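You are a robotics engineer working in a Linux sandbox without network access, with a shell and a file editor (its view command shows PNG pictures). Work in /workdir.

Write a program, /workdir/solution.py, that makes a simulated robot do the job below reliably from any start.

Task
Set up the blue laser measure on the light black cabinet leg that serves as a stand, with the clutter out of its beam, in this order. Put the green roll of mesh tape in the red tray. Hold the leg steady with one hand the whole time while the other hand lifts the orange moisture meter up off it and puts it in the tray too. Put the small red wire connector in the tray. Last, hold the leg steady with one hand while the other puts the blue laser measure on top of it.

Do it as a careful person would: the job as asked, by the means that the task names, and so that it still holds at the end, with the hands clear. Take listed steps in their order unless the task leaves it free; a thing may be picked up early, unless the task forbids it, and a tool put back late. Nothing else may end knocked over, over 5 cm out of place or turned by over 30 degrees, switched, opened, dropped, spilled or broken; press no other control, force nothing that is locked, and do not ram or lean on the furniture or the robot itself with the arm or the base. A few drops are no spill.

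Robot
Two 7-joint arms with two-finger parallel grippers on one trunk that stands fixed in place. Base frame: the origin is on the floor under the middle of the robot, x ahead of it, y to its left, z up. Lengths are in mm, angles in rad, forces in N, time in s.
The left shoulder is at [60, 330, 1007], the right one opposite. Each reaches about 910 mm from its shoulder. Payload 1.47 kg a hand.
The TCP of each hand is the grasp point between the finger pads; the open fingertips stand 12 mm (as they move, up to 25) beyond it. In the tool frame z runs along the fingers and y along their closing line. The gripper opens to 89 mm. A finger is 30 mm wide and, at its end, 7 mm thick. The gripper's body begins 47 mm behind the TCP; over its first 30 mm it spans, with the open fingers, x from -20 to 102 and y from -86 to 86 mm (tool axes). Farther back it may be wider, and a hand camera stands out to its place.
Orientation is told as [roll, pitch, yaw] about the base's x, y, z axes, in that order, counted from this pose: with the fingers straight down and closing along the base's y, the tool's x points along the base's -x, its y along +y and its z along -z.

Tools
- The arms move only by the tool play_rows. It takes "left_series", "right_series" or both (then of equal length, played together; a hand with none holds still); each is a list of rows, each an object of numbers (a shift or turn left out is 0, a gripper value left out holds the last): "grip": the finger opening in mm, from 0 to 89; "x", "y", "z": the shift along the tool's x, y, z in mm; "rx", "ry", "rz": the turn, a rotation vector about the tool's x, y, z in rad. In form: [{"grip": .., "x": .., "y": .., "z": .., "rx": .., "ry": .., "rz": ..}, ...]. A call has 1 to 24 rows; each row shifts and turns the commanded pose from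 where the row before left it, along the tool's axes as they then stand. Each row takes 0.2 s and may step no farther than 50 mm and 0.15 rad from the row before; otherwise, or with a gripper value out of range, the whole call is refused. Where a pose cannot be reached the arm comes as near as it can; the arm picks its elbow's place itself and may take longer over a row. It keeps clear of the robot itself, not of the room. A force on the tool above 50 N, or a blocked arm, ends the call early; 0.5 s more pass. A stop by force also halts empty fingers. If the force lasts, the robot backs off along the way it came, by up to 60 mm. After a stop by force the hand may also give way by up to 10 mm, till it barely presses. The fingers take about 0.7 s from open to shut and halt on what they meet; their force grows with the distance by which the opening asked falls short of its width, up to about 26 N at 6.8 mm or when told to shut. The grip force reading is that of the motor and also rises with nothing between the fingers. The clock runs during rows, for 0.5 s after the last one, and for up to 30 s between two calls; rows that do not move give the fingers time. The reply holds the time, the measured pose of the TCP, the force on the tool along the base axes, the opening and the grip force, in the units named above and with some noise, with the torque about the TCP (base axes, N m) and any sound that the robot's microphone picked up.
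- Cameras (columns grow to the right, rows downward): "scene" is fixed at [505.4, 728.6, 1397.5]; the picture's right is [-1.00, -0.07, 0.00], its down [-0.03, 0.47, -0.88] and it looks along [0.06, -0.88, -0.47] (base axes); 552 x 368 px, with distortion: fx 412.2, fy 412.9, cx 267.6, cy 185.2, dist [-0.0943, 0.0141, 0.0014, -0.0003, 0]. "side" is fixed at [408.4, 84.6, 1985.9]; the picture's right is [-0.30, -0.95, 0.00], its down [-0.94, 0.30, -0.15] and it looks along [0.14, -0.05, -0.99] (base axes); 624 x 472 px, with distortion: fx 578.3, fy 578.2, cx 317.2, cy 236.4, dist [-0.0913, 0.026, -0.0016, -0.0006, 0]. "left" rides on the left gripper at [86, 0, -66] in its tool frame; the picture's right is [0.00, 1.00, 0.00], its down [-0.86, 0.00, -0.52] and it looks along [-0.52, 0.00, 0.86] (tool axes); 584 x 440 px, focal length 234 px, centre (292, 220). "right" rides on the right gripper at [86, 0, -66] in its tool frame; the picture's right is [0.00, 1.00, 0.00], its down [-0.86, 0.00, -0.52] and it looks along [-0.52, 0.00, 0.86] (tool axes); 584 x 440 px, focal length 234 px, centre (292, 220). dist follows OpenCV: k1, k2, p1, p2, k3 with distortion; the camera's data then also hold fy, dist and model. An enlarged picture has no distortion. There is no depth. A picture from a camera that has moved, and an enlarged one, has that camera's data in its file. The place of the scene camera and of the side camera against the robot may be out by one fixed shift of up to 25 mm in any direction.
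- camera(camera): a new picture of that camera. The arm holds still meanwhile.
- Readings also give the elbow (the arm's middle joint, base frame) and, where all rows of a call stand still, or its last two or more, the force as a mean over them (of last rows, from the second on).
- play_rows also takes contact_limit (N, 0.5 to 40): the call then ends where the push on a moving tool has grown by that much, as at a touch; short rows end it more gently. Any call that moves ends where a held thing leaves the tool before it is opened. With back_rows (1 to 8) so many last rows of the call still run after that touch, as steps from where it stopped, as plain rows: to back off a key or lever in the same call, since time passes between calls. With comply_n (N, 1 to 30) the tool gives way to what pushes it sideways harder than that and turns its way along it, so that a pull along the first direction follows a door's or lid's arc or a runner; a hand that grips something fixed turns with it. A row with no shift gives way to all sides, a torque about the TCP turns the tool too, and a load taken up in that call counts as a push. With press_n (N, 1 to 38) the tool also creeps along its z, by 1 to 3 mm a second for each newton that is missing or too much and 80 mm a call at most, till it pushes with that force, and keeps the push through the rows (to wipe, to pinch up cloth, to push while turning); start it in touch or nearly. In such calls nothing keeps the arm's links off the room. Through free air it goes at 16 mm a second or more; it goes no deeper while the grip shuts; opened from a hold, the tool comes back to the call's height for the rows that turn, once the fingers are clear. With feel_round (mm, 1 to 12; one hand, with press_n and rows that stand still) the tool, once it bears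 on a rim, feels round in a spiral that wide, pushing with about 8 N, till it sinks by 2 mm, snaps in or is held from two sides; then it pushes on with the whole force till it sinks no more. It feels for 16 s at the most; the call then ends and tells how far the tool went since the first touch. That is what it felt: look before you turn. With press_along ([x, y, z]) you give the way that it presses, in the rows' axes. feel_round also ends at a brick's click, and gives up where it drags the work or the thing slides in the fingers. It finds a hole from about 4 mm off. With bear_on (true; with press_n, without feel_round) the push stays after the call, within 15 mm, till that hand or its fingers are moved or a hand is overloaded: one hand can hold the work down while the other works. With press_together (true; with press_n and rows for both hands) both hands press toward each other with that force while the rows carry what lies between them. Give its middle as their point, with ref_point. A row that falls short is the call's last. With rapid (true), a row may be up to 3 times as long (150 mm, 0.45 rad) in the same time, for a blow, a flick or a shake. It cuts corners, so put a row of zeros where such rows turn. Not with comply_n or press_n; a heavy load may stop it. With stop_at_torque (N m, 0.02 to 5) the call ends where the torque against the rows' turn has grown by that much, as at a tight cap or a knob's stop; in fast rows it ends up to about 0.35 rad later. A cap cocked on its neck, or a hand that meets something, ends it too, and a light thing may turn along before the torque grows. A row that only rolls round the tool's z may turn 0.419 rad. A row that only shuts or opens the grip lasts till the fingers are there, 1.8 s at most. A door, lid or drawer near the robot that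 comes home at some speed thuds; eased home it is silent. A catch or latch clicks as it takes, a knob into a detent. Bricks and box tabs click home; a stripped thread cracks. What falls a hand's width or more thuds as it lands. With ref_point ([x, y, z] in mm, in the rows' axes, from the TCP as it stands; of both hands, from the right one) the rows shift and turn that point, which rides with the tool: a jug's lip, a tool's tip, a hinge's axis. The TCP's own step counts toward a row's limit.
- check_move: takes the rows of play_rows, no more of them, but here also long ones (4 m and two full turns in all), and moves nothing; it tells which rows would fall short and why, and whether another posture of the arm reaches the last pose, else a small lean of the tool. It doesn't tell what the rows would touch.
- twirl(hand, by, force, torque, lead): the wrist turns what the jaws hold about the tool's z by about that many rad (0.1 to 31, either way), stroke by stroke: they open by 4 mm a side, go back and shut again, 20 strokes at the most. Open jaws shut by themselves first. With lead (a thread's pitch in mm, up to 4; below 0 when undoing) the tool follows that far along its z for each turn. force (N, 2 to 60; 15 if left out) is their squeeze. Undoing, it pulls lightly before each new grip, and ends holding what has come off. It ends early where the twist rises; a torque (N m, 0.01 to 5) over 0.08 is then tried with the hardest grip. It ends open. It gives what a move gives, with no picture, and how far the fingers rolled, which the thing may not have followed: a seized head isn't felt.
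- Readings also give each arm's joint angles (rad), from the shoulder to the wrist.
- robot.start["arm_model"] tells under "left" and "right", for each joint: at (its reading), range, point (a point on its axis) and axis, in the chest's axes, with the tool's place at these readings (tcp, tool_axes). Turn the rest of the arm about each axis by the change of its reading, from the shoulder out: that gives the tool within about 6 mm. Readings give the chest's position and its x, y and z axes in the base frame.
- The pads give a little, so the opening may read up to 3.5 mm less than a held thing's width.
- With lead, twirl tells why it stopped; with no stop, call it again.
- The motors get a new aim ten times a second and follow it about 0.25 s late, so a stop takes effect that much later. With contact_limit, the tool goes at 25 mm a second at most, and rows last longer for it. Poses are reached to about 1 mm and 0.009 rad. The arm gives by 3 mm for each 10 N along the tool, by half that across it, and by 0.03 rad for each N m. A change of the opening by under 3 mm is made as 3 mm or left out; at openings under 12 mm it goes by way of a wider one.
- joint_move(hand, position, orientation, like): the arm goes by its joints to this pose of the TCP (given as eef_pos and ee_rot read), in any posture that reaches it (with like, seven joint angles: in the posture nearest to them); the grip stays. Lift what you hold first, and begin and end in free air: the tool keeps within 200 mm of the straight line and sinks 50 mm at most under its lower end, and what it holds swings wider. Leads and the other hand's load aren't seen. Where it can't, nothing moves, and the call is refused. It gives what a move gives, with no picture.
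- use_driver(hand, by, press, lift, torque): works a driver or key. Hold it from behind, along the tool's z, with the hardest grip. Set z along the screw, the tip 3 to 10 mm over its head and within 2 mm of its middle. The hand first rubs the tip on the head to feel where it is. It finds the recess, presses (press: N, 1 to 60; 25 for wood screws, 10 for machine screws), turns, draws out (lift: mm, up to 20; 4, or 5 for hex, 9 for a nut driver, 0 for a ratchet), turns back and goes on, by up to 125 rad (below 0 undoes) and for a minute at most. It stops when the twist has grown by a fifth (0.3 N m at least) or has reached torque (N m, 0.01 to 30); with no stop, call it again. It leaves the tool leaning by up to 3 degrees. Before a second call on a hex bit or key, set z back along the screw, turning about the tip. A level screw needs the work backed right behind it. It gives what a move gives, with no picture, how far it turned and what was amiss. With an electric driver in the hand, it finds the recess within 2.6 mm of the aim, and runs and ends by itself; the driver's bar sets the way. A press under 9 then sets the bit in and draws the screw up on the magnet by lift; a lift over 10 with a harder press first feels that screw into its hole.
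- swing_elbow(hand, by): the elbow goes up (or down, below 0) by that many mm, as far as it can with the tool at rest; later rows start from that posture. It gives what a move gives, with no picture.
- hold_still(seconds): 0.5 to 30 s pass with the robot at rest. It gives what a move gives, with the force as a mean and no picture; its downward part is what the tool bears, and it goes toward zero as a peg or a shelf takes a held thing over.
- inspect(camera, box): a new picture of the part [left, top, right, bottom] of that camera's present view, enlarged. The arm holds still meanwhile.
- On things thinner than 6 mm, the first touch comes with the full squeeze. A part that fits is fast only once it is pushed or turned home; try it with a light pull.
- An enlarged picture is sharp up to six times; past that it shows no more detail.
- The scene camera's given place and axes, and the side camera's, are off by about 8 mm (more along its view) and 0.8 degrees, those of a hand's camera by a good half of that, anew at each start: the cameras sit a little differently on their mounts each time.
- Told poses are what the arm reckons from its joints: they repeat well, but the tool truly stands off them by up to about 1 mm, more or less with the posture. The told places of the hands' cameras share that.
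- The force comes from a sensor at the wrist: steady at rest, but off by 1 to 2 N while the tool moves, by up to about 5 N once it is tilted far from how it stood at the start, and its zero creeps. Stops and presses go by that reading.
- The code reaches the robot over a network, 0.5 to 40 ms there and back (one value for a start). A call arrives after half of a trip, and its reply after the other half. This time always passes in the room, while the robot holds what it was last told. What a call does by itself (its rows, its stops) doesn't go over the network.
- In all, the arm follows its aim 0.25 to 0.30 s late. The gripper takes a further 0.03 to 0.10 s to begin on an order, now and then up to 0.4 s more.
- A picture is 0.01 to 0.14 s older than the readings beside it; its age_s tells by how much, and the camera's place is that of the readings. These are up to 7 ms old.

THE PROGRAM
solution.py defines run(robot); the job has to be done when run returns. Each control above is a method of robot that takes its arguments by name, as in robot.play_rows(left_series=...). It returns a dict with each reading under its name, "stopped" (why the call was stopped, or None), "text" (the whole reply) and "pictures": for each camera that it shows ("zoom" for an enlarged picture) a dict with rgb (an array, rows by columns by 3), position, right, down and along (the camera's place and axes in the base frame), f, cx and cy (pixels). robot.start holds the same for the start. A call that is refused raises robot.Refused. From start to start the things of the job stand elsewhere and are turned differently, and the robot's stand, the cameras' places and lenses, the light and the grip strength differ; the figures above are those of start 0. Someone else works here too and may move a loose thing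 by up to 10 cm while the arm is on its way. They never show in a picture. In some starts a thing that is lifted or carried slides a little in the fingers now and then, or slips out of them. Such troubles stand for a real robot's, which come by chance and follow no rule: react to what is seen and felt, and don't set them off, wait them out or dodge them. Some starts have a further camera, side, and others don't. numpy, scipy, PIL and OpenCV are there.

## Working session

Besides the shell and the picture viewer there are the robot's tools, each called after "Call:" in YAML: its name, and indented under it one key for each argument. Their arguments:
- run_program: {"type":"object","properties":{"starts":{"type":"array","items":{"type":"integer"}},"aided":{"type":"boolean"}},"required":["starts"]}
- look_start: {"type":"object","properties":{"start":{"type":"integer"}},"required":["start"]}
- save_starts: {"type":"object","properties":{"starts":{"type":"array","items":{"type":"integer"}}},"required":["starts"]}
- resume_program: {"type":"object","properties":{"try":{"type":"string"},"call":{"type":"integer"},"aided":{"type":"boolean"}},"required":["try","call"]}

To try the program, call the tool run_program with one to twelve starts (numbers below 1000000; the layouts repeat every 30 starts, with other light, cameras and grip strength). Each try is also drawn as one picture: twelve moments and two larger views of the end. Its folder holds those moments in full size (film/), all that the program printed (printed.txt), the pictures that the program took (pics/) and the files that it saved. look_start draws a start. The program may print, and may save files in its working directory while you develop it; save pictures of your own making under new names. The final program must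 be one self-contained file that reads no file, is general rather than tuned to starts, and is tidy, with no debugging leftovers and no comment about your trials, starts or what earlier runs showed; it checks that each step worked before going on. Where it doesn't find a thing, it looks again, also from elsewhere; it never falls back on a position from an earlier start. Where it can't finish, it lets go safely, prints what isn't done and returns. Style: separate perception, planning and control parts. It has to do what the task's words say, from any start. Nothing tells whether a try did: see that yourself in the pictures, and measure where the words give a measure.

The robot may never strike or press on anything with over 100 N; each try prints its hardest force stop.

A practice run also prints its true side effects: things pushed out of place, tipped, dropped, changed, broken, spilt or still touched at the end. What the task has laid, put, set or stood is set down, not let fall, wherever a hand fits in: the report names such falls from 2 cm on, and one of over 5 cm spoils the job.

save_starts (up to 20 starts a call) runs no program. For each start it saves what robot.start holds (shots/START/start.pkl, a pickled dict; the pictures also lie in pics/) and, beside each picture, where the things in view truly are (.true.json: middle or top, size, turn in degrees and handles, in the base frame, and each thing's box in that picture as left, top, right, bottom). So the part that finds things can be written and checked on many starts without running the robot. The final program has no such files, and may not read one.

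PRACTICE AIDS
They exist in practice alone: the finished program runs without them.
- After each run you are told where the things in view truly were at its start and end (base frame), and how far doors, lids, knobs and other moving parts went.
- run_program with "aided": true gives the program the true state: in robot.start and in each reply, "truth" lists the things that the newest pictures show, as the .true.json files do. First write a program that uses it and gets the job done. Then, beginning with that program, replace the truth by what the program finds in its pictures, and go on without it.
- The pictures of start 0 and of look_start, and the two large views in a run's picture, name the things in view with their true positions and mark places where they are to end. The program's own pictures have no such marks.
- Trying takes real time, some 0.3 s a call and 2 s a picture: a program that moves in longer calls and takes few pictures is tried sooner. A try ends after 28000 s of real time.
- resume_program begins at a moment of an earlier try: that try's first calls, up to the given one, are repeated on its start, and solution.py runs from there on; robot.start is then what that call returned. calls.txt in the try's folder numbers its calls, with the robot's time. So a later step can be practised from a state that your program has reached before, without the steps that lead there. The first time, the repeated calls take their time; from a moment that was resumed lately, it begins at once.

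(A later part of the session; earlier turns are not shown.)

View /workdir/runs/032_start108/film.png

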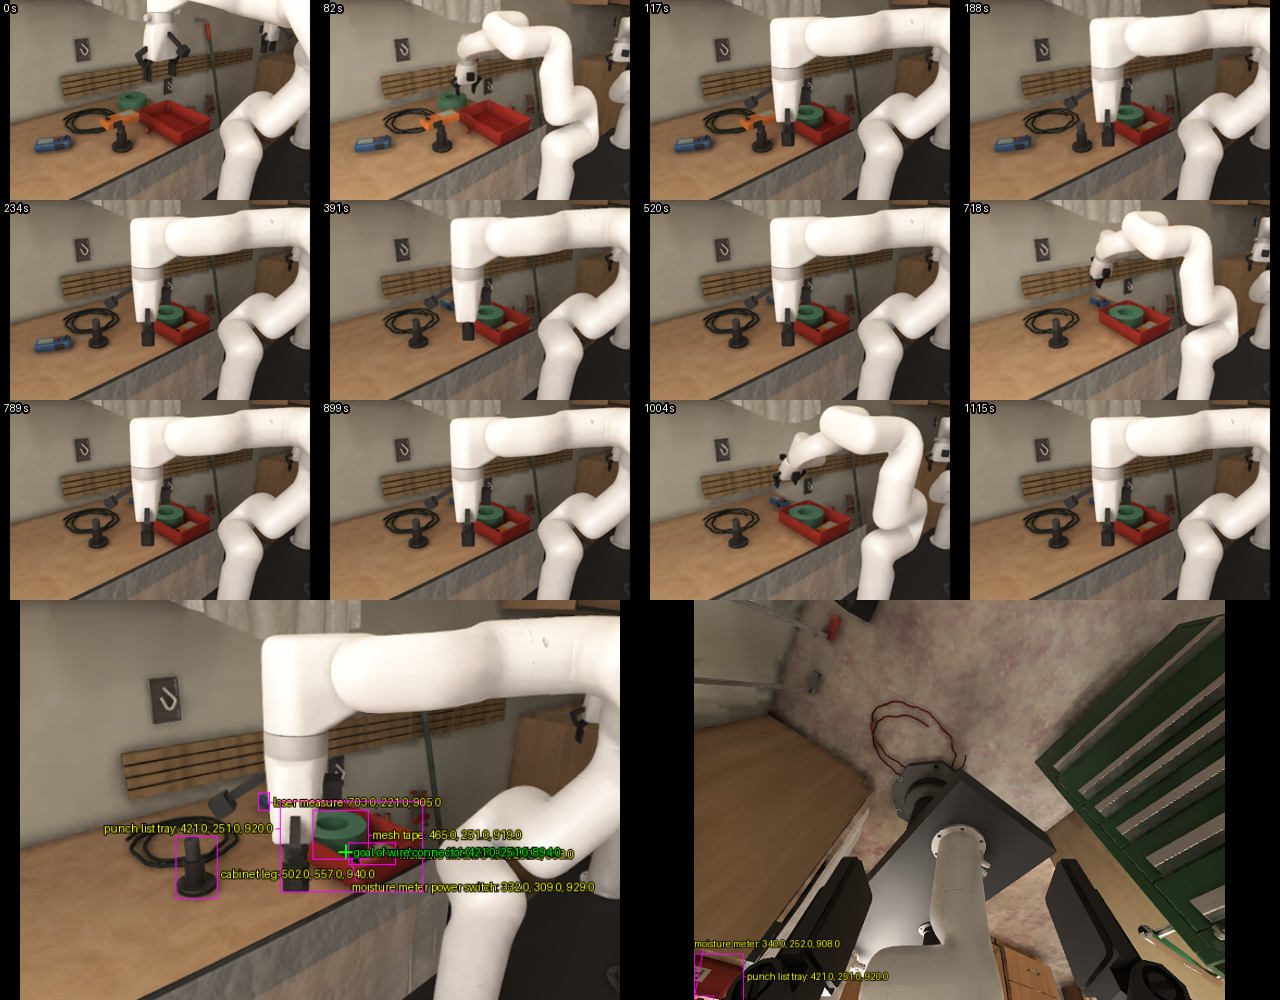

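```bash
cd /workdir; sed -n 1,470p src/d_plan.py
```

```text
# Clearances are measured up to this much; hands keep this much more from each other.
AMPLE = 25.0
BETWEEN_ARMS = 6.0
CLUTTER_HEIGHT = 10.0
HEADROOM = 8.0
BERTH = 6.0


class Room:
    """What is known to stand where: bench, things, flat clutter, arms' joints and openings.

    headroom is kept free under what hangs overhead, and berth round what could be toppled;
    mishaps counts the grasps that went wrong.
    """

    def __init__(self, arms):
        self.arms = arms
        self.bench = None
        self.clutter = None
        self.poses = {}
        self.stances = {}
        self.headroom = self.berth = 0.0
        self.mishaps = Counter()

    def imagined(self, poses=(), stances=()):
        """A copy in which arms or things stand elsewhere (things also nowhere, with None)."""
        room = copy.copy(self)
        room.poses = {thing: pose for thing, pose in {**self.poses, **dict(poses)}.items()
                      if pose is not None}
        room.stances = {**self.stances, **dict(stances)}
        return room

    def wary(self):
        """A copy with margins to spare."""
        room = self.imagined()
        room.headroom, room.berth = HEADROOM, BERTH
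        return room

    def steadied(self):
        """A copy in which the leg is held and can't be toppled."""
        room = self.imagined()
        room.berth = 0.0
        return room

    def body(self, hand, model=hand_bulk):
        """Balls round an arm and its hand as they stand."""
        arm, (joints, gap) = self.arms[hand], self.stances[hand]
        return np.vstack([arm.balls(joints[None])[0], placed(arm.tool(joints), model(round(gap)))])

    def over_bench(self, points, margin=0.0):
        local = carry(invert(self.bench), points)
        return np.maximum(from_span(local[..., 0], FIXTURES["bench"][0]),
                          from_span(local[..., 1], FIXTURES["bench"][1])) < -margin

    def from_fixtures(self, groups):
        """For each group of balls, its distance from the fixed parts of the workplace."""
        local = np.concatenate([carry(invert(self.bench), groups[..., :3]), groups[..., 3:]], -1)
        low, high = bounds(local)
        least = np.full(len(groups), AMPLE)
        for box in np.array(list(FIXTURES.values()), float):
            box[2, 0] -= self.headroom
            near = np.all((low < box[:, 1] + AMPLE) & (high > box[:, 0] - AMPLE), axis=1)
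            if near.any():
                distances = (from_box(local[near], *box) - local[near, :, 3]).min(axis=1)
                least[near] = np.minimum(least[near], distances)
        return least

    def from_things(self, groups):
        """For each group of balls, its distance from the things."""
        least = np.full(groups.shape[:2], AMPLE)
        spans = list(zip(*bounds(groups.reshape(-1, 4))))
        for thing, pose in self.poses.items():
            if from_box(pose[:3, 3], *spans) > thing.radius + AMPLE:
                continue
            near = length(groups[..., :3] - pose[:3, 3]) - groups[..., 3] < thing.radius + AMPLE
            close = groups[near]
            if len(close):
                distances = thing.distance(carry(invert(pose), close[:, :3])) - close[:, 3]
                berth = self.berth if pose[2, 3] > BENCH_TOP + 45 else 0.0
                least[near] = np.minimum(least[near], distances - berth)
        above = groups[..., 2] - groups[..., 3] - BENCH_TOP - CLUTTER_HEIGHT
        low = above < AMPLE
        if self.clutter is not None and low.any():
            beside = self.clutter.query(groups[low][:, :2], distance_upper_bound=100)[0]
            beside -= groups[low][:, 3] + 3
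            least[low] = np.minimum(least[low], np.maximum(beside, above[low]))
        return least.min(axis=1)


def from_balls(groups, others, farthest=60.0):
    """For each ball of an array, its distance from the nearest of some others, up to a limit."""
    flat = groups.reshape(-1, 4)
    spans = np.full(len(flat), farthest)
    low, high = bounds(flat)
    others = others[from_box(others, *zip(low, high)) - others[:, 3] < farthest]
    if len(others):
        near = from_box(flat, *zip(*bounds(others))) - flat[:, 3] < farthest
        gaps = (cdist(others[:, :3], flat[near, :3]) - others[:, 3:]).min(axis=0) - flat[near, 3]
        spans[near] = np.minimum(gaps, farthest)
    return spans.reshape(groups.shape[:-1])


def tight(clearance, wanted):
    """A cost that is 0 with the wanted clearance and 1 with none."""
    return np.maximum(0, 1 - clearance / wanted) ** 2


def eased(clearances, poses):
    """Clearances along a way, with what is lacking at its start forgiven for the first 60 mm."""
    covered = np.r_[0, np.cumsum(apart(poses[1:], poses[:-1])[0])]
    return clearances + max(0, 1.5 - clearances[0]) * np.clip(2 - covered / 30, 0, 1)


def cheapest(options):
    return min(filter(None, options), key=lambda option: option.cost, default=None)


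def by_cost(options):
    return sorted(options, key=lambda option: option.cost)


class Workspace:
    """The room as one arm meets it, with the other arm standing in it."""

    def __init__(self, room, hand):
        self.room, self.hand, self.arm = room, hand, room.arms[hand]
        self.joints, self.gap = room.stances[hand]
        column = room.arms[other(hand)].column()
        self.coarse = np.vstack([column, room.body(other(hand))])
        self.fine = np.vstack([column, room.body(other(hand), hand_balls)])

    def imagined(self, poses):
        return Workspace(self.room.imagined(poses), self.hand)

    def inward(self, point):
        """The level direction from a point toward the shoulder."""
        return unit((self.arm.shoulder - point) * [1, 1, 0])

    def from_other_arm(self, groups):
        least = from_balls(groups, self.coarse)
        close = least < AMPLE
        if close.any():
            least[close] = from_balls(groups[close], self.fine)
        return least.min(axis=1) - BETWEEN_ARMS

    def from_all(self, groups):
        return np.minimum.reduce([self.room.from_fixtures(groups), self.room.from_things(groups),
                                  self.from_other_arm(groups)])

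    def load_clearance(self, thing, poses):
        return self.from_all(placed(poses, balls(thing.skin)))

    def hand_clearance(self, tools, gap):
        """How far the hand keeps from everything; the detailed model is used only where needed."""
        least = self.from_all(placed(tools, hand_bulk(round(gap))))
        doubtful = np.flatnonzero(least < 16)
        for stride in (11, 1) if len(doubtful) > 30 else (1,):
            if len(doubtful):
                detail = hand_balls(round(gap))[::stride]
                least[doubtful] = self.from_all(placed(tools[doubtful], detail))
                doubtful = doubtful[least[doubtful] > -1]
        return least

    def arm_clearance(self, joints, gap):
        """How far the arm keeps from everything, and its hand from its own upper arm."""
        limbs = self.arm.balls(joints)
        hand = placed(self.arm.tool(joints), hand_bulk(round(gap)))
        tip = np.concatenate([limbs[:, -2:], hand], axis=1)
        spans = length(tip[:, :, None, :3] - limbs[:, None, :5, :3])
        upper = (spans - tip[:, :, None, 3] - limbs[:, None, :5, 3]).min(axis=(1, 2))
        return np.minimum.reduce([self.from_all(limbs) - 4, upper - 10,
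                                  from_balls(tip, self.arm.column()).min(axis=1) - 10])

    def clearance(self, joints, gap):
        return np.minimum(self.hand_clearance(self.arm.tool(joints), gap),
                          self.arm_clearance(joints, gap))

    def postures(self, tools, gap, leans=(0.0,)):
        """For each tool pose the best joint vector and its cost, which is inf if there is none."""
        best, costs = np.zeros((len(tools), 7)), np.full(len(tools), np.inf)
        near = np.flatnonzero(self.arm.in_range(tools))
        for lean in leans if len(near) else ():
            joints, reached = self.arm.reach(tools[near], lean)
            if reached.any():
                index, joints = near[reached], joints[reached]
                clearance = self.arm_clearance(joints, gap)
                cost = self.arm.strain(joints) + tight(clearance, 20) + 0.1 * abs(lean)
                better = (clearance > 1) & (cost < costs[index])
                best[index[better]], costs[index[better]] = joints[better], cost[better]
        return best, costs

    def sweep(self, joints, waypoints, gap):
        """Follow straight ways through the waypoints in thought; None if the arm can't.

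        The result has the joints and the tool poses on the way, and the least clearance.
        """
        poses = subdivided([self.arm.tool(joints)] + waypoints, 30, 0.15)
        if not self.arm.in_range(poses[1:]).all():
            return None
        tools = subdivided([poses[0]] + waypoints, 8, 0.06)
        clearance = eased(self.hand_clearance(tools, gap), tools).min()
        path = self.arm.follow(joints, poses) if clearance > 0 else None
        if path is None:
            return None
        clearance = min(clearance, eased(self.arm_clearance(path, gap), poses).min())
        return SimpleNamespace(path=path, tools=tools, waypoints=waypoints, clearance=clearance)


# ---- Ways of an empty hand -----------------------------------------------------------

def home_joints(arm, hand):
    """The arm drawn in and turned to its own side."""
    side = turn(z=0.9 if hand == "left" else -0.9)
    return arm.reach((shift(*arm.shoulder) @ side @ aimed((260, 0, 50), 0))[None])[0][0]


@functools.lru_cache(maxsize=None)
def transit_joints(arm):
    """Compact postures all round the shoulder, which serve as stops on a way."""
    forms = ((230, 50, 0), (300, 25, 0.15), (400, 50, 0.6), (520, 65, 0.95))
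    tools = [shift(*arm.shoulder) @ turn(z=azimuth) @ aimed((radius, 0, height), 0, tilt)
             for azimuth in np.arange(-1.5, 1.6, 0.3) for radius, height, tilt in forms]
    joints, reached = arm.reach(np.array(tools))
    return joints[reached]


def plan_travel(space, start, end, gap):
    """Joint vectors that lead an empty hand from start to end through free air, or None."""
    arm = space.arm
    ends = np.array([start, end])
    tools = arm.tool(ends)
    slack = np.minimum(space.clearance(ends, gap) - 1.5, 12)

    def free(a, b):
        line = np.linspace(a, b, int(np.abs(b - a).max() / 0.035) + 2)
        places = arm.tool(line)[:, :3, 3]
        needed = np.minimum(12, (slack + 0.08 * length(places[:, None] - tools[:, :3, 3])).min(1))
        straight = np.linspace(places[0], places[-1], len(line))
        return (length(places - straight).max() < 170
                and places[:, 2].min() > min(places[0, 2], places[-1, 2]) - 35
                and np.all(space.clearance(line, gap) > needed))

    if free(start, end):
        return [end]
    shares = (0.25, 0.5, 0.75)
    wishes = [(blend(*tools, share), (0, 60), (0, 60), shares) for share in shares]
    wishes += [(tools[k], (0, 80, 180), (-30, 0, 50, 110), (k, 0.25 + 0.5 * k)) for k in (0, 1)]
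    wishes += [(tools[k] @ shift(z=-way), (0,), (0,), (k,)) for k in (0, 1) for way in (60, 130)]
    goals, seeds = map(np.array, zip(*[
        (shift(*(way * space.inward(tool[:3, 3]) + rise * UP)) @ tool,
         start + share * (end - start))
        for tool, *spans in wishes for way, rise, share in itertools.product(*spans)]))
    solved, reached = arm.solve(goals, seeds)
    stops = np.vstack([transit_joints(arm), solved[reached]])
    stops = np.vstack([ends, stops[space.clearance(stops, gap) > 12]])
    spans = length((stops[:, None] - stops) * [1, 1, 0.7, 0.7, 0.4, 0.5, 0.2]) ** 1.3 + 0.4
    checked = set()
    for _ in range(600):
        total, before = dijkstra(spans, indices=1, return_predecessors=True)
        if not np.isfinite(total[0]):
            break
        route = [0]
        while route[-1] != 1:
            route.append(before[route[-1]])
        for a, b in zip(route, route[1:]):
            if (a, b) not in checked and not free(stops[a], stops[b]):
                spans[a, b] = spans[b, a] = 0
                break
            checked.add((a, b))
        else:
            return list(stops[route[1:]])
    return None


def ways_out(tool, distance):
    """Lists of waypoints by which a hand may leave a place."""
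    back = -tool[:3, 2]
    level = unit((back if abs(back[2]) < 0.99 else -tool[:3, 0]) * [1, 1, 0])
    ways = [[distance * back], [30 * UP, 30 * UP + (distance - 30) * back],
            [0.5 * distance * back, 0.5 * distance * (back + level)],
            [45 * UP, 45 * UP + (distance - 45) * level],
            [distance * (0.95 * level + 0.3 * UP)], [distance * level],
            [distance * (0.85 * back + 0.3 * UP)], [45 * back, 45 * back + 40 * UP],
            [0.6 * distance * back]]
    return [[shift(*step) @ tool for step in way] for way in ways]


def plan_way_out(space, joints, gap, distance):
    """The roomiest way of an empty hand back out of where it is; None if none is free."""
    found = []
    for rank, way in enumerate(ways_out(space.arm.tool(joints), distance)):
        result = space.sweep(joints, way, gap)
        if result is not None and result.clearance > 0.5:
            end = space.clearance(result.path[-1:], gap)[0]
            result.cost = 0.05 * rank + 0.5 * tight(result.clearance, 6) + tight(end, 15)
            found.append(result)
            if cheapest(found).cost < 0.05 * (rank + 3):
                break
    return cheapest(found)


def plan_escape(space, trail):
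    """Of the trail by which a hand came and its ways out, the least crowded one."""
    tool = space.arm.tool(space.joints)

    def crowding(way):
        tools = subdivided([tool] + way, 8, 0.06)
        path = space.arm.follow(space.joints, tools)
        if path is None:
            return np.inf
        return np.sum(tight(space.hand_clearance(tools, space.gap), 6)
                      + 10 * tight(space.arm_clearance(path, space.gap), 4))

    return min([trail] * bool(trail) + ways_out(tool, 60) + ways_out(tool, 30), key=crowding)


def plan_way_in(space, joints, gap, distance):
    """A way out, taken in reverse, whose outer end the arm can get to from where it stands.

    Where there is room, that end lies higher than the things, in case one of them is moved.
    """
    way = plan_way_out(space, joints, gap, distance)
    if way is None:
        return None
    rise = LEG_TOP - bounds(placed(way.waypoints[-1], hand_balls(round(gap))))[0][2]
    higher = rise > 25 and space.sweep(
        joints, way.waypoints + [shift(z=rise) @ way.waypoints[-1]], gap)
    if higher and higher.clearance > way.clearance - 0.5:
        higher.cost = way.cost
        if plan_travel(space, space.joints, higher.path[-1], gap):
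            return higher
    return way if plan_travel(space, space.joints, way.path[-1], gap) else None


def plan_views(space, point, slant):
    """Joint vectors from which the hand's camera has a point in clear view, best first.

    The camera looks straight down, or slanting by about the given angle.
    """
    radial = heading(point - space.arm.shoulder)
    sight = HAND_CAMERA[:3, :3] @ [0, -0.12, 1.0]
    sides, tilts, distances = corners(np.radians([0, -30, 30, -60, 60, -90, 90]),
                                      np.radians([20, 35, 50, 65]), (230, 300, 380)).T
    offsets = -HAND_CAMERA[:3, 3] - distances[:, None] * sight
    tools = np.array([aimed(point, radial + side, tilt) @ shift(*offset)
                      for side, tilt, offset in zip(sides, tilts, offsets)])
    joints, strain = space.postures(tools, OPEN)
    costs = strain + 0.1 * np.abs(sides) + (tilts - 0.5 - slant) ** 2 + distances / 300
    usable = np.isfinite(strain) & (space.hand_clearance(tools, OPEN) > 15)
    return by_cost(SimpleNamespace(joints=joints[k], azimuth=radial + sides[k], cost=costs[k])
                   for k in np.flatnonzero(usable))


# ---- Grasps --------------------------------------------------------------------------

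def pad_points(gap):
    return corners(np.linspace(-13.5, 13.5, 10), (0,), fingertip(gap) - 2 - np.arange(1.5, 39, 3))


def pinch(tilt, depth, width):
    """The tool pose whose pads reach this deep below the origin, centred on it.

    Also gives how far the sunk part of the pads spreads to either side.
    """
    pad = carry(aimed((0, 0, 0), 0, tilt), pad_points(width))
    level = pad[:, 2].min() - 1.5 + depth
    sunk = pad[pad[:, 2] < level, 0]
    middle, spread = (sunk.max() + sunk.min()) / 2, np.ptp(sunk) / 2 + 1.5
    return aimed((-middle, 0, -level), 0, tilt), spread


def grasp_of(kind, tool, held, width, cost):
    """Grasps of one kind hold a thing alike; held is its pose in the tool frame."""
    return SimpleNamespace(kind=kind, tool=tool, held=held, width=round(width), cost=cost)


def device_grasps(thing, pose):
    """Pinches across a device that spare its keys, from above or slanting along it.

    A skew one turns the device square as it closes.
    """
    attitude = np.round(resting_attitude(thing, pose))
    _, width, height = np.abs(attitude[:3, :3] @ thing.size)
    jaws = corners(np.linspace(-18, 18, 7), (-width / 2 - 3, width / 2 + 3),
                   fingertip(width) + np.arange(3, -45, -6))
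    for end, tilt, back, deep in itertools.product(
            (0, np.pi), np.radians([0, 12, 24, 34, 43, 52, 60]), (-22, 0, 14, 28, 40, 50), (0, 1)):
        seat = invert(attitude) @ turn(z=end) @ shift(-back, 0, height / 2)
        grip, _ = pinch(tilt, 24 if deep else 17 + 3 * (tilt > 0.5), width)
        pad = carry(seat @ grip, pad_points(width))
        touching = np.all(np.abs(pad) < thing.size / 2 - 3, axis=1)
        if touching.sum() >= 20 and thing.distance(carry(seat @ grip, jaws)).min() > 2.5:
            cost = 0.3 * tilt ** 2 + (pad[touching, 0].mean() / 55) ** 2 + 18 / touching.sum()
            for skew in (0, -0.25, 0.25) if back > 20 else (0,):
                yield grasp_of((end, tilt, back, deep), pose @ seat @ turn(z=skew) @ grip,
                               invert(seat @ grip), width, cost + 5 * abs(skew))


def tape_grasps(thing, pose):
    """Pinches of the roll's wall, with one finger in the hole."""
    inner, outer = TAPE_RADII
    for side, tilt, depth in itertools.product(
            (-1, 1), np.radians([0, 12, 24, 32, 40, 52]), (22, 30, 38)):
        grip, spread = pinch(tilt, depth, 45)
        if spread < 25:
            wall = np.sqrt(inner ** 2 - spread ** 2)
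            grip = shift(0, side * (outer + wall) / 2, thing.size[2] / 2) @ grip
            for azimuth in np.radians(np.arange(0, 360, 15)):
                yield grasp_of((side, tilt, depth), pose @ turn(z=azimuth) @ grip, invert(grip),
                               outer - wall, 2.5 * tilt ** 2 + 15 / depth)


def connector_grasps(thing, pose):
    """Pinches across the connector, upright or lying."""
    lying = abs(pose[2, 2]) < 0.7
    azimuths = (heading(pose[:, 2]) + np.radians([-20, 0, 20, 160, 180, 200]) if lying
                else np.radians(np.arange(0, 360, 20)))
    top = thing.size[0 if lying else 2] / 2
    for tilt, spare in itertools.product(np.radians([0, 15, 30, 42, 52]), (5.5, 9)):
        grip = shift(z=top) @ pinch(tilt, 2 * top - spare, 17)[0]
        for azimuth in azimuths:
            tool = shift(*pose[:3, 3]) @ turn(z=azimuth) @ grip
            cost = tilt ** 2 + 8 / (2 * top - spare) + lying * abs(tool[:3, 1] @ pose[:3, 2])
            yield grasp_of((tilt, spare, lying * azimuth), tool,
                           invert(tool) @ pose if lying else invert(grip), 18, cost)


GRASPS = {TAPE: tape_grasps, METER: device_grasps, LASER: device_grasps,
          CONNECTOR: connector_grasps}


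def plan_grasps(space, thing):
    """Grasps of a thing where it lies that the hand can take, cheapest first."""
    grasps = list(GRASPS[thing](thing, space.room.poses[thing]))
    tools, widths = np.array([g.tool for g in grasps]), np.array([g.width for g in grasps])
    near = space.arm.in_range(tools)
    openings, fits = np.zeros(len(tools)), np.full(len(tools), np.inf)
    around = space.imagined({thing: None})
    for width in np.unique(widths[near]):
        index = np.flatnonzero(near & (widths == width))
        shut = around.hand_clearance(tools[index], width)
        for spare in (28, 20, 12):
            clearance = space.hand_clearance(tools[index], width + spare)
            fit = np.where((clearance > 2) & (shut > 1.5), tight(clearance, 7) + 4 / spare, np.inf)
            better = fit < fits[index]
            openings[index[better]], fits[index[better]] = width + spare, fit[better]
    index = np.flatnonzero(np.isfinite(fits))
    joints, strain = space.postures(tools[index], OPEN, leans=(0.0, -0.7, 0.7))
    for n, k in enumerate(index):
        grasps[k].hand, grasps[k].joints, grasps[k].opening = space.hand, joints[n], openings[k]
        grasps[k].cost += fits[k] + strain[n] + space.room.mishaps[space.hand, grasps[k].kind]
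    return by_cost(grasps[k] for k in index[np.isfinite(strain)])


LEG_WIDTH = 37.0
LEG_OPENING = 78.0


def plan_holds(space):
    """Grasps of the leg's column from the side, near the fingertips; a few for each azimuth."""
    x, y, _ = space.room.poses[LEG][:3, 3]
    azimuths, slopes, heights = corners(np.radians(np.arange(0, 360, 8)),
                                        np.radians([11, 15, 19, 22, 25, 28, 32]),
                                        (30, 36, 42, 48)).T
    tools = np.array([aimed((x, y, BENCH_TOP + height), azimuth, np.pi / 2 - slope) @ shift(z=-13)
                      for azimuth, slope, height in zip(azimuths, slopes, heights)])
    index = np.flatnonzero(space.arm.in_range(tools))
    if not len(index):
```

```bash
cd /workdir; sed -n 470,922p src/d_plan.py
```

```text
    if not len(index):
        return []
    clearance = np.minimum(space.hand_clearance(tools[index], LEG_OPENING),
                           space.hand_clearance(tools[index], LEG_WIDTH + 16))
    index, clearance = index[clearance > 3], clearance[clearance > 3]
    joints, strain = space.postures(tools[index], LEG_WIDTH, leans=(0.0, -0.6, 0.6, -1.2, 1.2))
    costs = strain + tight(clearance, 8) + 4 * slopes[index] ** 2 + (heights[index] - 30) / 80
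    holds = by_cost(SimpleNamespace(hand=space.hand, tool=tools[k], joints=joints[n],
                                    width=LEG_WIDTH, opening=LEG_OPENING, kind=azimuths[k],
                                    cost=costs[n] + space.room.mishaps[space.hand, azimuths[k]])
                    for n, k in enumerate(index) if np.isfinite(costs[n]))
    return thinned(holds, lambda hold: hold.kind, 3)


def thinned(options, key, count):
    """The first few options for each value of a key."""
    seen = Counter()
    return [option for option in options
            if seen.update([key(option)]) or seen[key(option)] <= count]


# ---- Places to set things down: stacks of poses, and their costs ---------------------

def spun(poses, costs, degrees):
    """Each pose turned all round about its own upright."""
    turned = [pose_of(pose[:3, 3], (turn(z=yaw) @ pose)[:3, :3])
              for pose in poses for yaw in np.radians(np.arange(0, 360, degrees))]
    return np.array(turned).reshape(-1, 4, 4), np.repeat(costs, 360 // degrees)


def tray_targets(room, thing, attitude, ends=(-1, 1)):
    """Poses on the tray's free floor; the tape goes to an end, to leave room for the rest."""
    tray, around = room.poses[TRAY], room.imagined({thing: None})
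    yaws = np.radians([0, 82, 90, 98, 180, 262, 270, 278, 45, 135, 225, 315])
    yaws = yaws[:1] if thing.round else yaws
    places = corners(np.arange(-108, 109, 3), np.arange(-66, 67, 3 if thing.round else 6), (0,))
    if thing is TAPE:
        places = corners(np.outer(ends, (41, 45)).ravel(), (0, -5, 5), (0,))
    poses = np.array([tray @ turn(z=yaw) @ attitude for yaw in yaws] * len(places))
    poses[:, :3, 3] = np.repeat(carry(tray, places), len(yaws), axis=0)
    poses[:, 2, 3] = thing.standing(0, 0, TRAY_FLOOR, 0, attitude)[2, 3]
    skins = placed(shift(z=12) @ poses, balls(thing.skin))
    inside = from_box(carry(invert(tray), skins[..., :3]), *TRAY_INSIDE).max(axis=1) < -2.5
    poses, skins = poses[inside], skins[inside]
    clearance = around.from_things(skins)
    costs = tight(clearance, 10)
    if thing is TAPE:
        costs += (45 - np.abs(carry(invert(tray), poses[:, :3, 3])[:, 0])) / 8
    if thing is CONNECTOR:
        costs += tight(around.from_things(placed(shift(z=24) @ poses, balls([0 * UP], 12))), AMPLE)
    index = np.flatnonzero(clearance > 2.5)
    index = index[np.argsort(costs[index], kind="stable")]
    if thing is CONNECTOR:
        index = thinned(index, lambda k: tuple(np.round(poses[k, :2, 3] / 25)), 1)[:24]
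    poses, costs = poses[index[:160]], costs[index[:160]]
    return spun(poses, costs, 20) if thing.round else (poses, costs)


def leg_targets(room, thing, attitude):
    """Poses on top of the leg; none for a thing that would not be upright."""
    x, y, _ = room.poses[LEG][:3, 3]
    count = int(attitude is UPRIGHT)
    return spun([thing.standing(x, y, LEG_TOP)] * count, np.zeros(count), 10)


def sparing(hold, thing, targets):
    """The targets at which a thing leaves the steadying hand its way out."""
    poses, costs = targets
    swept = placed(hold.way_out.tools, hand_balls(round(hold.opening))).reshape(-1, 4)
    clearance = np.array([np.min(thing.distance(carry(invert(pose), swept[:, :3])) - swept[:, 3])
                          for pose in poses])
    return poses[clearance > 0.4], (costs + tight(clearance, 15))[clearance > 0.4]


def bench_targets(space, thing, attitude=None, onward=lambda grasp: 0.0):
    """Poses on the free bench; the more easy grasps the hand has there, the cheaper.

    onward gives what it costs to go on from there in a grasp.
    """
    room = space.room
    pose = room.poses[thing]
    present = resting_attitude(thing, pose)
    flat = thing.standing(0, 0, BENCH_TOP, heading((pose @ invert(present))[:, 0]),
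                          present if attitude is None else attitude)
    offsets = corners(*[np.arange(-420, 421, 15 if thing is TAPE else 30)] * 2, (0,))
    places = (pose[:3, 3] + offsets @ room.bench[:3, :3].T) * [1, 1, 0] + flat[:3, 3]
    places = places[room.over_bench(places, 0.8 * thing.radius)
                    & (length(places - space.arm.shoulder) < 920)]
    if not len(places):
        return np.zeros((0, 4, 4)), np.zeros(0)
    poses = np.array([pose_of(place, flat[:3, :3]) for place in places])
    poses, _ = spun(poses, places[:, 0], 360 if thing.round else 20)
    grasps = [g for g in GRASPS[thing](thing, flat) if g.cost < 3.5]
    grasps = grasps[::len(grasps) // 150 + 1]
    stretch = space.arm.stretch(poses[:, None] @ invert(flat) @ np.array([g.tool for g in grasps]))
    efforts = np.array([grasp.cost + onward(grasp) for grasp in grasps])
    ease = np.exp(-efforts - np.maximum(abs(stretch - 500) / 45 - 2, 0))
    ease = np.mean(ease * (stretch < Arm.LONGEST_STRETCH - 8), axis=1)
    clearance = room.imagined({thing: None}).from_things(placed(poses, balls(thing.skin[::2], 35)))
    costs = (-np.log(ease + 1e-9) + 1.5 * tight(clearance + 35, 60)
             + length((poses - pose)[:, :2, 3]) / 170)
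    index = np.flatnonzero((ease > 0) & (clearance + 35 > 6))
    return poses[index], costs[index] - costs[index].min(initial=10)


def pitched(poses, tools, angle):
    """Poses turned about the tools' closing lines, by an angle that makes the tools steeper."""
    spins = Rotation.from_rotvec(tools[:, :3, 1] * -angle).as_matrix()
    result = poses.copy()
    result[:, :3, :3] = spins @ poses[:, :3, :3]
    return result


def lowered_skin(thing, pose):
    """Balls round a thing and where it is just before it is lowered, in its own frame."""
    return balls(np.vstack([thing.skin[::2], thing.skin[1::2] + 16 * pose[2, :3]]))


def plan_releases(space, thing, held, width, targets, now, thorough=False):
    """Tool poses that put a held thing on one of the targets, cheapest first.

    Where the hand doesn't fit in all the way, it lets go a few mm short, or with one end of
    the thing down first.
    """
    poses, costs = targets
    index = np.argsort(costs, kind="stable")
    releases = []
    easings = [(0, 0), (5, 0), (0, 0.1), (10, 0), (0, 0.18), (14, 0), (0, 0.25)]
    for short, pitch in easings + [(7, 0.15), (18, 0)] * thorough:
        if not len(index) or len(releases) > (40 if thorough else 8):
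            break
        if pitch and (thing is TAPE or poses[0, 2, 3] > LEG_TOP):
            continue
        ends = pitched(poses[index], poses[index] @ invert(held), pitch)
        falls = thing.foot(poses[index]) - thing.foot(ends) + short
        ends[:, 2, 3] += falls
        tools = ends @ invert(held)
        kept = np.flatnonzero(space.arm.in_range(tools))[:450]
        beside = space.from_other_arm(placed(ends[kept], lowered_skin(thing, ends[0])))
        clearance = np.minimum(space.hand_clearance(tools[kept], width + 8),
                               beside - 1 + 3 * thorough)
        kept, clearance, beside = (values[clearance > 1.5 - thorough]
                                   for values in (kept, clearance, beside))
        cost = (costs[index[kept]] + falls[kept] / 6 + 1.5 * tight(clearance, 8)
                + 2 * tight(beside, AMPLE) + 0.1 * apart(tools[kept], now)[1])
        order = np.argsort(cost)[:100]
        _, strain = space.postures(tools[kept[order]], width)
        releases += [SimpleNamespace(tool=tools[kept[k]], target=poses[index[kept[k]]],
                                     short=short, cost=cost[k] + strain[n])
                     for n, k in enumerate(order) if np.isfinite(strain[n])]
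        index = np.delete(index, kept)
    return by_cost(releases)


# ---- Moving a thing ------------------------------------------------------------------

def plan_lift(space, joints, thing, held, width):
    """The way of a grasped thing up off its place.

    It goes inward too where the arm is stretched, it tips up where the arm has no room
    above, and it first slides out where something hangs over the thing.
    """
    def is_roofed(tool):
        above = placed(shift(z=25) @ tool[None] @ held, balls(thing.skin))
        return space.room.from_fixtures(above)[0] < 8

    tool = space.arm.tool(joints)
    inward, front = space.inward(tool[:3, 3]), -space.room.bench[:3, 1]
    ups = [[12 * UP], [12 * UP + 12 * inward], [2 * UP + 2 * inward, 10 * UP + 30 * inward]]
    slides = [[1.5 * UP, 1.5 * UP + way * front, 12 * UP + (way + 4) * front]
              for way in (14, 28, 42)]
    ways = [(way, 0) for way in (slides + ups if is_roofed(tool) else ups + slides)]
    for way, pitch in ways + [(way, -0.07) for way in ups[:2]]:
        start = pitched((tool @ held)[None], tool[None], pitch)[0] @ invert(held)
        result = space.sweep(joints, [shift(*step) @ start for step in way], width)
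        if result is not None and result.clearance > 0 and not is_roofed(result.tools[-1]):
            load = space.load_clearance(thing, result.tools @ held)
            if load.min() > min(load[0], 0) - 2 and load[-1] > min(load[0] + 2, 5):
                result.roofed = is_roofed(tool)
                return result
    return None


def plan_carry(space, joints, thing, held, width, release, thorough):
    """A low way of a held thing to a point over its target, and from there down."""
    tool = space.arm.tool(joints)
    foot, goal_foot = thing.foot(tool @ held), thing.foot(release.tool @ held)
    drops = np.arange(14, 170, 4.0)
    skins = placed(np.array([shift(z=z) for z in drops]) @ release.tool @ held, balls(thing.skin))
    barred = np.minimum(space.from_other_arm(skins) + 3 * thorough,
                        space.room.from_fixtures(skins)) < 1.5
    if barred[0]:
        return None
    clear = space.from_all(skins[:np.argmax(np.r_[barred, True])])
    needed = np.clip(clear[:12].max() - 1.5, 2 - 4 * thorough, 8)
    lowest = goal_foot + drops[np.argmax(clear > min(1.3 * needed, clear.max() - 0.1))]
    # The fingers pass above the switch of a device, should it fall out from between them.
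    heights = np.array([22 if thing.round else 44, 74, 86, 114, 145]
                       + [22, 67, 100, 108, 128] * thorough)
    levels = np.unique(np.clip(BENCH_TOP + heights + 8 * (thing is TAPE), lowest,
                               goal_foot + drops[len(clear) - 1]))
    overs = np.array([shift(z=level - goal_foot) @ release.tool for level in levels])
    levels = levels[np.isfinite(space.postures(overs, width)[1])]
    inward = space.inward((tool[:3, 3] + release.tool[:3, 3]) / 2)
    first = space.load_clearance(thing, (tool @ held)[None])[0]
    found = []
    ways = list(itertools.product(levels, (0, 40), (0, 90, -90), (0.5,), (0, 1)))
    if thorough:
        ways += list(itertools.product(levels, (0, 80), (0, 50, 140), (0.25, 0.75), (-1, 1)))
    for level, drawn, aside, share, early in ways:
        if sum(result.level == level for result in found) == 2:
            continue
        start = shift(*(max(level - foot, 0) * UP + drawn * inward)) @ tool
        over = shift(z=level - goal_foot) @ release.tool
        halfway = shift(*(aside * inward)) @ blend(start, over, share)
        if early:
            halfway[2, 3] = (max if early > 0 else min)(start[2, 3], over[2, 3])
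        waypoints = [start, halfway, over]
        load = space.load_clearance(thing, subdivided([tool] + waypoints, 15, 0.15) @ held)
        if (load.min() < min(needed, first - 1.5)
                or not space.room.over_bench((halfway @ held)[None, :3, 3], 20)[0]):
            continue
        result = space.sweep(joints, waypoints + [release.tool], width)
        if result is None or result.clearance < 0.5:
            continue
        over_steps = len(subdivided([tool] + waypoints, 8, 0.06))
        passing = space.hand_clearance(result.tools[3:over_steps], width).min()
        result.level = level
        result.cost = (1.5 * tight(passing, 12) + 0.5 * tight(result.clearance, 6)
                       + 0.3 * tight(load.min(), 12) + 0.3 * space.arm.strain(result.path).max()
                       + (abs(aside) + drawn + level - BENCH_TOP) / 400)
        found.append(result)
        if passing > 8 or len(found) == 8:
            break
    return cheapest(found)


def plan_delivery(space, joints, thing, held, width, targets, tries, thorough=False):
    """How to bring a held thing onto a target and get the hand out; None if there's no way."""
    tried = []
    now = space.arm.tool(joints)
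    for release in plan_releases(space, thing, held, width, targets, now, thorough):
        if any(np.all(np.less(apart(release.tool, tool), (25, 0.3))) for tool in tried):
            continue
        if len(tried) == tries:
            break
        tried.append(release.tool)
        release.carry = plan_carry(space, joints, thing, held, width, release, thorough)
        if release.carry is None:
            continue
        after = space.imagined({thing: release.target})
        for spare in (22, 14, 8):
            release.opening = width + spare
            release.way_out = plan_way_out(after, release.carry.path[-1], release.opening, 70)
            if release.way_out is not None and (spare == 8 or release.way_out.clearance > 2.5):
                release.cost += release.carry.cost + release.way_out.cost
                return release
    return None


def releaser(space, thing, targets):
    """A function that gives the releases for a grasp, and works them out once for each kind."""
    bare, known = space.imagined({thing: None}), {}

    def releases(grasp):
        if grasp.kind not in known:
            known[grasp.kind] = plan_releases(bare, thing, grasp.held, grasp.width, targets,
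                                              grasp.tool)
        return known[grasp.kind]

    return releases


def plan_options(space, thing, targets, enough):
    """Grasps from which a target can be reached, each with its releases, cheapest first."""
    options, releases = [], releaser(space, thing, targets)
    grasps = [grasp for grasp in (plan_grasps(space, thing) if len(targets[0]) else ())
              if (targets[0][0] @ invert(grasp.held))[2, 2] < -0.35]
    for grasp in thinned(grasps, lambda grasp: grasp.kind, 3)[:110]:
        if sum(option.cost < grasp.cost + 1.2 for option in options) >= enough:
            break
        if releases(grasp):
            options.append(SimpleNamespace(grasp=grasp, releases=releases(grasp),
                                           cost=grasp.cost + releases(grasp)[0].cost))
    return by_cost(options)


def plan_move(space, thing, grasp, targets):
    """The whole way of a thing in this grasp: in, up, over, down and out; None if there's none."""
    bare = space.imagined({thing: None})
    way_in = plan_way_in(space, grasp.joints, grasp.opening, 90)
    lift = way_in and plan_lift(bare, grasp.joints, thing, grasp.held, grasp.width)
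    delivery = lift and plan_delivery(bare, lift.path[-1], thing, grasp.held, grasp.width,
                                      targets, tries=3)
    return delivery and SimpleNamespace(grasp=grasp, way_in=way_in, lift=lift, delivery=delivery,
                                        hold=None, target=delivery.target,
                                        cost=grasp.cost + way_in.cost + delivery.cost)


def first_few(plans, count, tries):
    """The cheapest of the first plans that work out."""
    return cheapest(itertools.islice(filter(None, itertools.islice(plans, tries)), count))


def plan_alone(space, thing, targets):
    """A move of a thing to a target by one hand, the other arm staying as it is."""
    return first_few((plan_move(space, thing, option.grasp, targets)
                      for option in plan_options(space, thing, targets, 14)), 2, 14)


def pair_up(space, thing, options, holds):
    """Pairs of a grasp and a hold of the leg that leave each other room, cheapest first."""
    cases = [(option.grasp, release) for option in options for release in option.releases[:30]]
    costs = np.array([grasp.cost + release.cost for grasp, release in cases])

    def room_needed(grasp, release, model):
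        return np.vstack([placed(grasp.tool, model(round(grasp.opening))),
                          placed(release.tool, model(round(grasp.width + 14))),
                          placed(release.target, lowered_skin(thing, release.target)[::2])])

    coarse = np.array([room_needed(grasp, release, hand_bulk) for grasp, release in cases])
    pairs = []
    for hold in holds:
        beside = Workspace(space.room.imagined(stances={hold.hand: (hold.joints, hold.width)}),
                           space.hand)
        hopes = from_balls(coarse, beside.coarse).min(axis=1) + 8 - BETWEEN_ARMS
        index = np.argsort(costs + 2.5 * tight(hopes, 30))[:40]
        index = index[hopes[index] > -8]
        if len(index):
            fine = np.array([room_needed(*cases[k], hand_balls) for k in index])
            pairs += [SimpleNamespace(grasp=cases[k][0], hold=hold, space=beside, spare=gap,
                                      cost=costs[k] + hold.cost + 2.5 * tight(gap, 30))
                      for k, gap in zip(index, beside.from_other_arm(fine)) if gap > 3]
    pairs = thinned(by_cost(pairs), lambda pair: (pair.grasp.kind, pair.hold.kind), 1)
    return thinned(thinned(pairs, lambda pair: pair.grasp.kind, 2), lambda pair: pair.hold.kind, 5)


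def plan_steadied(space, thing, targets):
    """A move of a thing by one hand, together with a hold of the leg by the other."""
    holder = Workspace(space.room, other(space.hand))

    def worked_out(pair):
        hold = copy.copy(pair.hold)
        hold.way_in = plan_way_in(holder, hold.joints, hold.opening, 90)
        if hold.way_in is None or hold.way_in.clearance < 2:
            return None
        plan = plan_move(pair.space, thing, pair.grasp, targets)
        hold.way_out = plan and plan_way_out(holder.imagined({thing: plan.target}), hold.joints,
                                             hold.opening, 80)
        if hold.way_out is None or hold.way_out.clearance < 2:
            return None
        plan.hold = hold
        plan.spare = pair.spare  #DEV
        plan.cost += hold.cost + hold.way_out.cost + 2.5 * tight(pair.spare, 30)
        return plan

    options = plan_options(space, thing, targets, 40)
    holds = options and plan_holds(holder)
    pairs = holds and pair_up(space, thing, options, holds)
    return first_few(map(worked_out, pairs), 2, 16)


def plan_drag(space, thing, targets):
    """A slide of a thing over the bench, under the shut fingertips; None if there's none."""
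    pose = space.room.poses[thing]
    poses, costs = targets
    distances, angles = apart(poses, pose)
    index = np.flatnonzero((angles < 0.01) & (distances > 10) & (distances < 300))
    lies_flat = pose[2, 2] > 0.997 and thing.foot(pose) < BENCH_TOP + 2
    if thing.bare is None or not lies_flat or not len(index):
        return None
    tools, effort = [], []
    for point, tilt, side in itertools.product(carry(pose, thing.bare),
                                               np.radians([25, 38, 48, 56, 62, 67]),
                                               np.radians([0, -15, 15])):
        tools.append(aimed(point, heading(point - space.arm.shoulder) + side, tilt)
                     @ shift(15, 0, 1 - fingertip(0)))
        effort.append(0.3 * tilt ** 2 + abs(side) + length((point - space.arm.shoulder)[:2]) / 300)
    tools = shift(z=8) @ np.array(tools)
    joints, strain = space.postures(tools, 0)
    effort = np.where(space.hand_clearance(tools, 0) > 6, effort + strain, np.inf)
    bare = space.imagined({thing: None})
    for k in np.argsort(effort)[:6]:
        way_in = np.isfinite(effort[k]) and plan_way_in(space, joints[k], 0, 60)
        for n in index[np.argsort(costs[index])][:25] if way_in else ():
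            slide = shift(*(poses[n] - pose)[:2, 3])
            passing = bare.room.from_things(
                placed(subdivided([pose, slide @ pose], 8, 1), balls(thing.skin)))
            if passing.min() < min(passing[0] - 1, 12 if thing is not TAPE else 6):
                continue
            way = bare.sweep(joints[k], [shift(z=-8) @ slide @ tools[k]], 0)
            way_out = way and way.clearance > 3 and plan_way_out(bare, way.path[-1], 0, 60)
            if way_out:
                touch = SimpleNamespace(hand=space.hand, tool=tools[k], opening=0)
                return SimpleNamespace(touch=touch, way_in=way_in, slide=slide, way_out=way_out,
                                       target=slide @ pose, cost=costs[n] + strain[k] + 1)
    return None


def relocations(space, planner, thing, targets, tries):
    """Plans that take a thing to one of the targets, each to another part of the bench.

    A try that fails gives None.
    """
    poses, costs = targets
    for _ in range(tries):
        plan = planner(space, thing, (poses, costs)) if len(poses) else None
        if len(poses):
            distances, angles = apart(poses, plan.target if plan else poses[np.argmin(costs)])
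            if plan:
                near = (distances < 45) & ((angles < 0.4) | thing.round)
                plan.targets = poses[near], (distances / 30 + 2 * angles * (not thing.round))[near]
                plan.cost += planner is plan_alone
            others = distances > np.where(angles < 0.5, 70, 45)
            poses, costs = poses[others], costs[others]
        yield plan


def staging_targets(space, thing, goals):
    """Poses on the bench from which a hand can readily take a thing to one of the goals."""
    releases = releaser(space, thing, goals)
    return bench_targets(space, thing,
                         onward=lambda grasp: releases(grasp)[0].cost if releases(grasp) else 50)


def plan_relocation(room, thing, hands, stagings, plan_step, fair):
    """A drag or a move to one of the stagings after which plan_step(room) succeeds best.

    If none does that, the one that leaves the thing handiest.
    """
    sources = [relocations(Workspace(room, hand), planner, thing, targets, 7) for targets, hand,
               planner in itertools.product(stagings, hands, (plan_drag, plan_alone))]
    plans = []
    for rank, batch in enumerate(zip(*sources)):
        for plan in filter(None, batch):
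            plan.then = plan_step(room.imagined({thing: plan.target}))
            plan.cost += plan.then.cost if plan.then else 20
            plans.append(plan)
        if any(plan.then and plan.then.cost < fair + rank for plan in plans):
            break
    return cheapest(plans)


def plan_righting(room, thing, hands):
    """A move that stands a fallen device on an end, or lays it upright from there."""
    on_end = abs(room.poses[thing][2, 0]) > 0.7
    plans = []
    for hand, attitude in itertools.product(hands, [UPRIGHT] if on_end else ON_END):
        space = Workspace(room, hand)
        found = relocations(space, plan_alone, thing, bench_targets(space, thing, attitude), 4)
        plans.append(next((plan for plan in filter(None, found) if on_end or plan_righting(
            room.imagined({thing: plan.target}), thing, hands)), None))
    return cheapest(plans)
```

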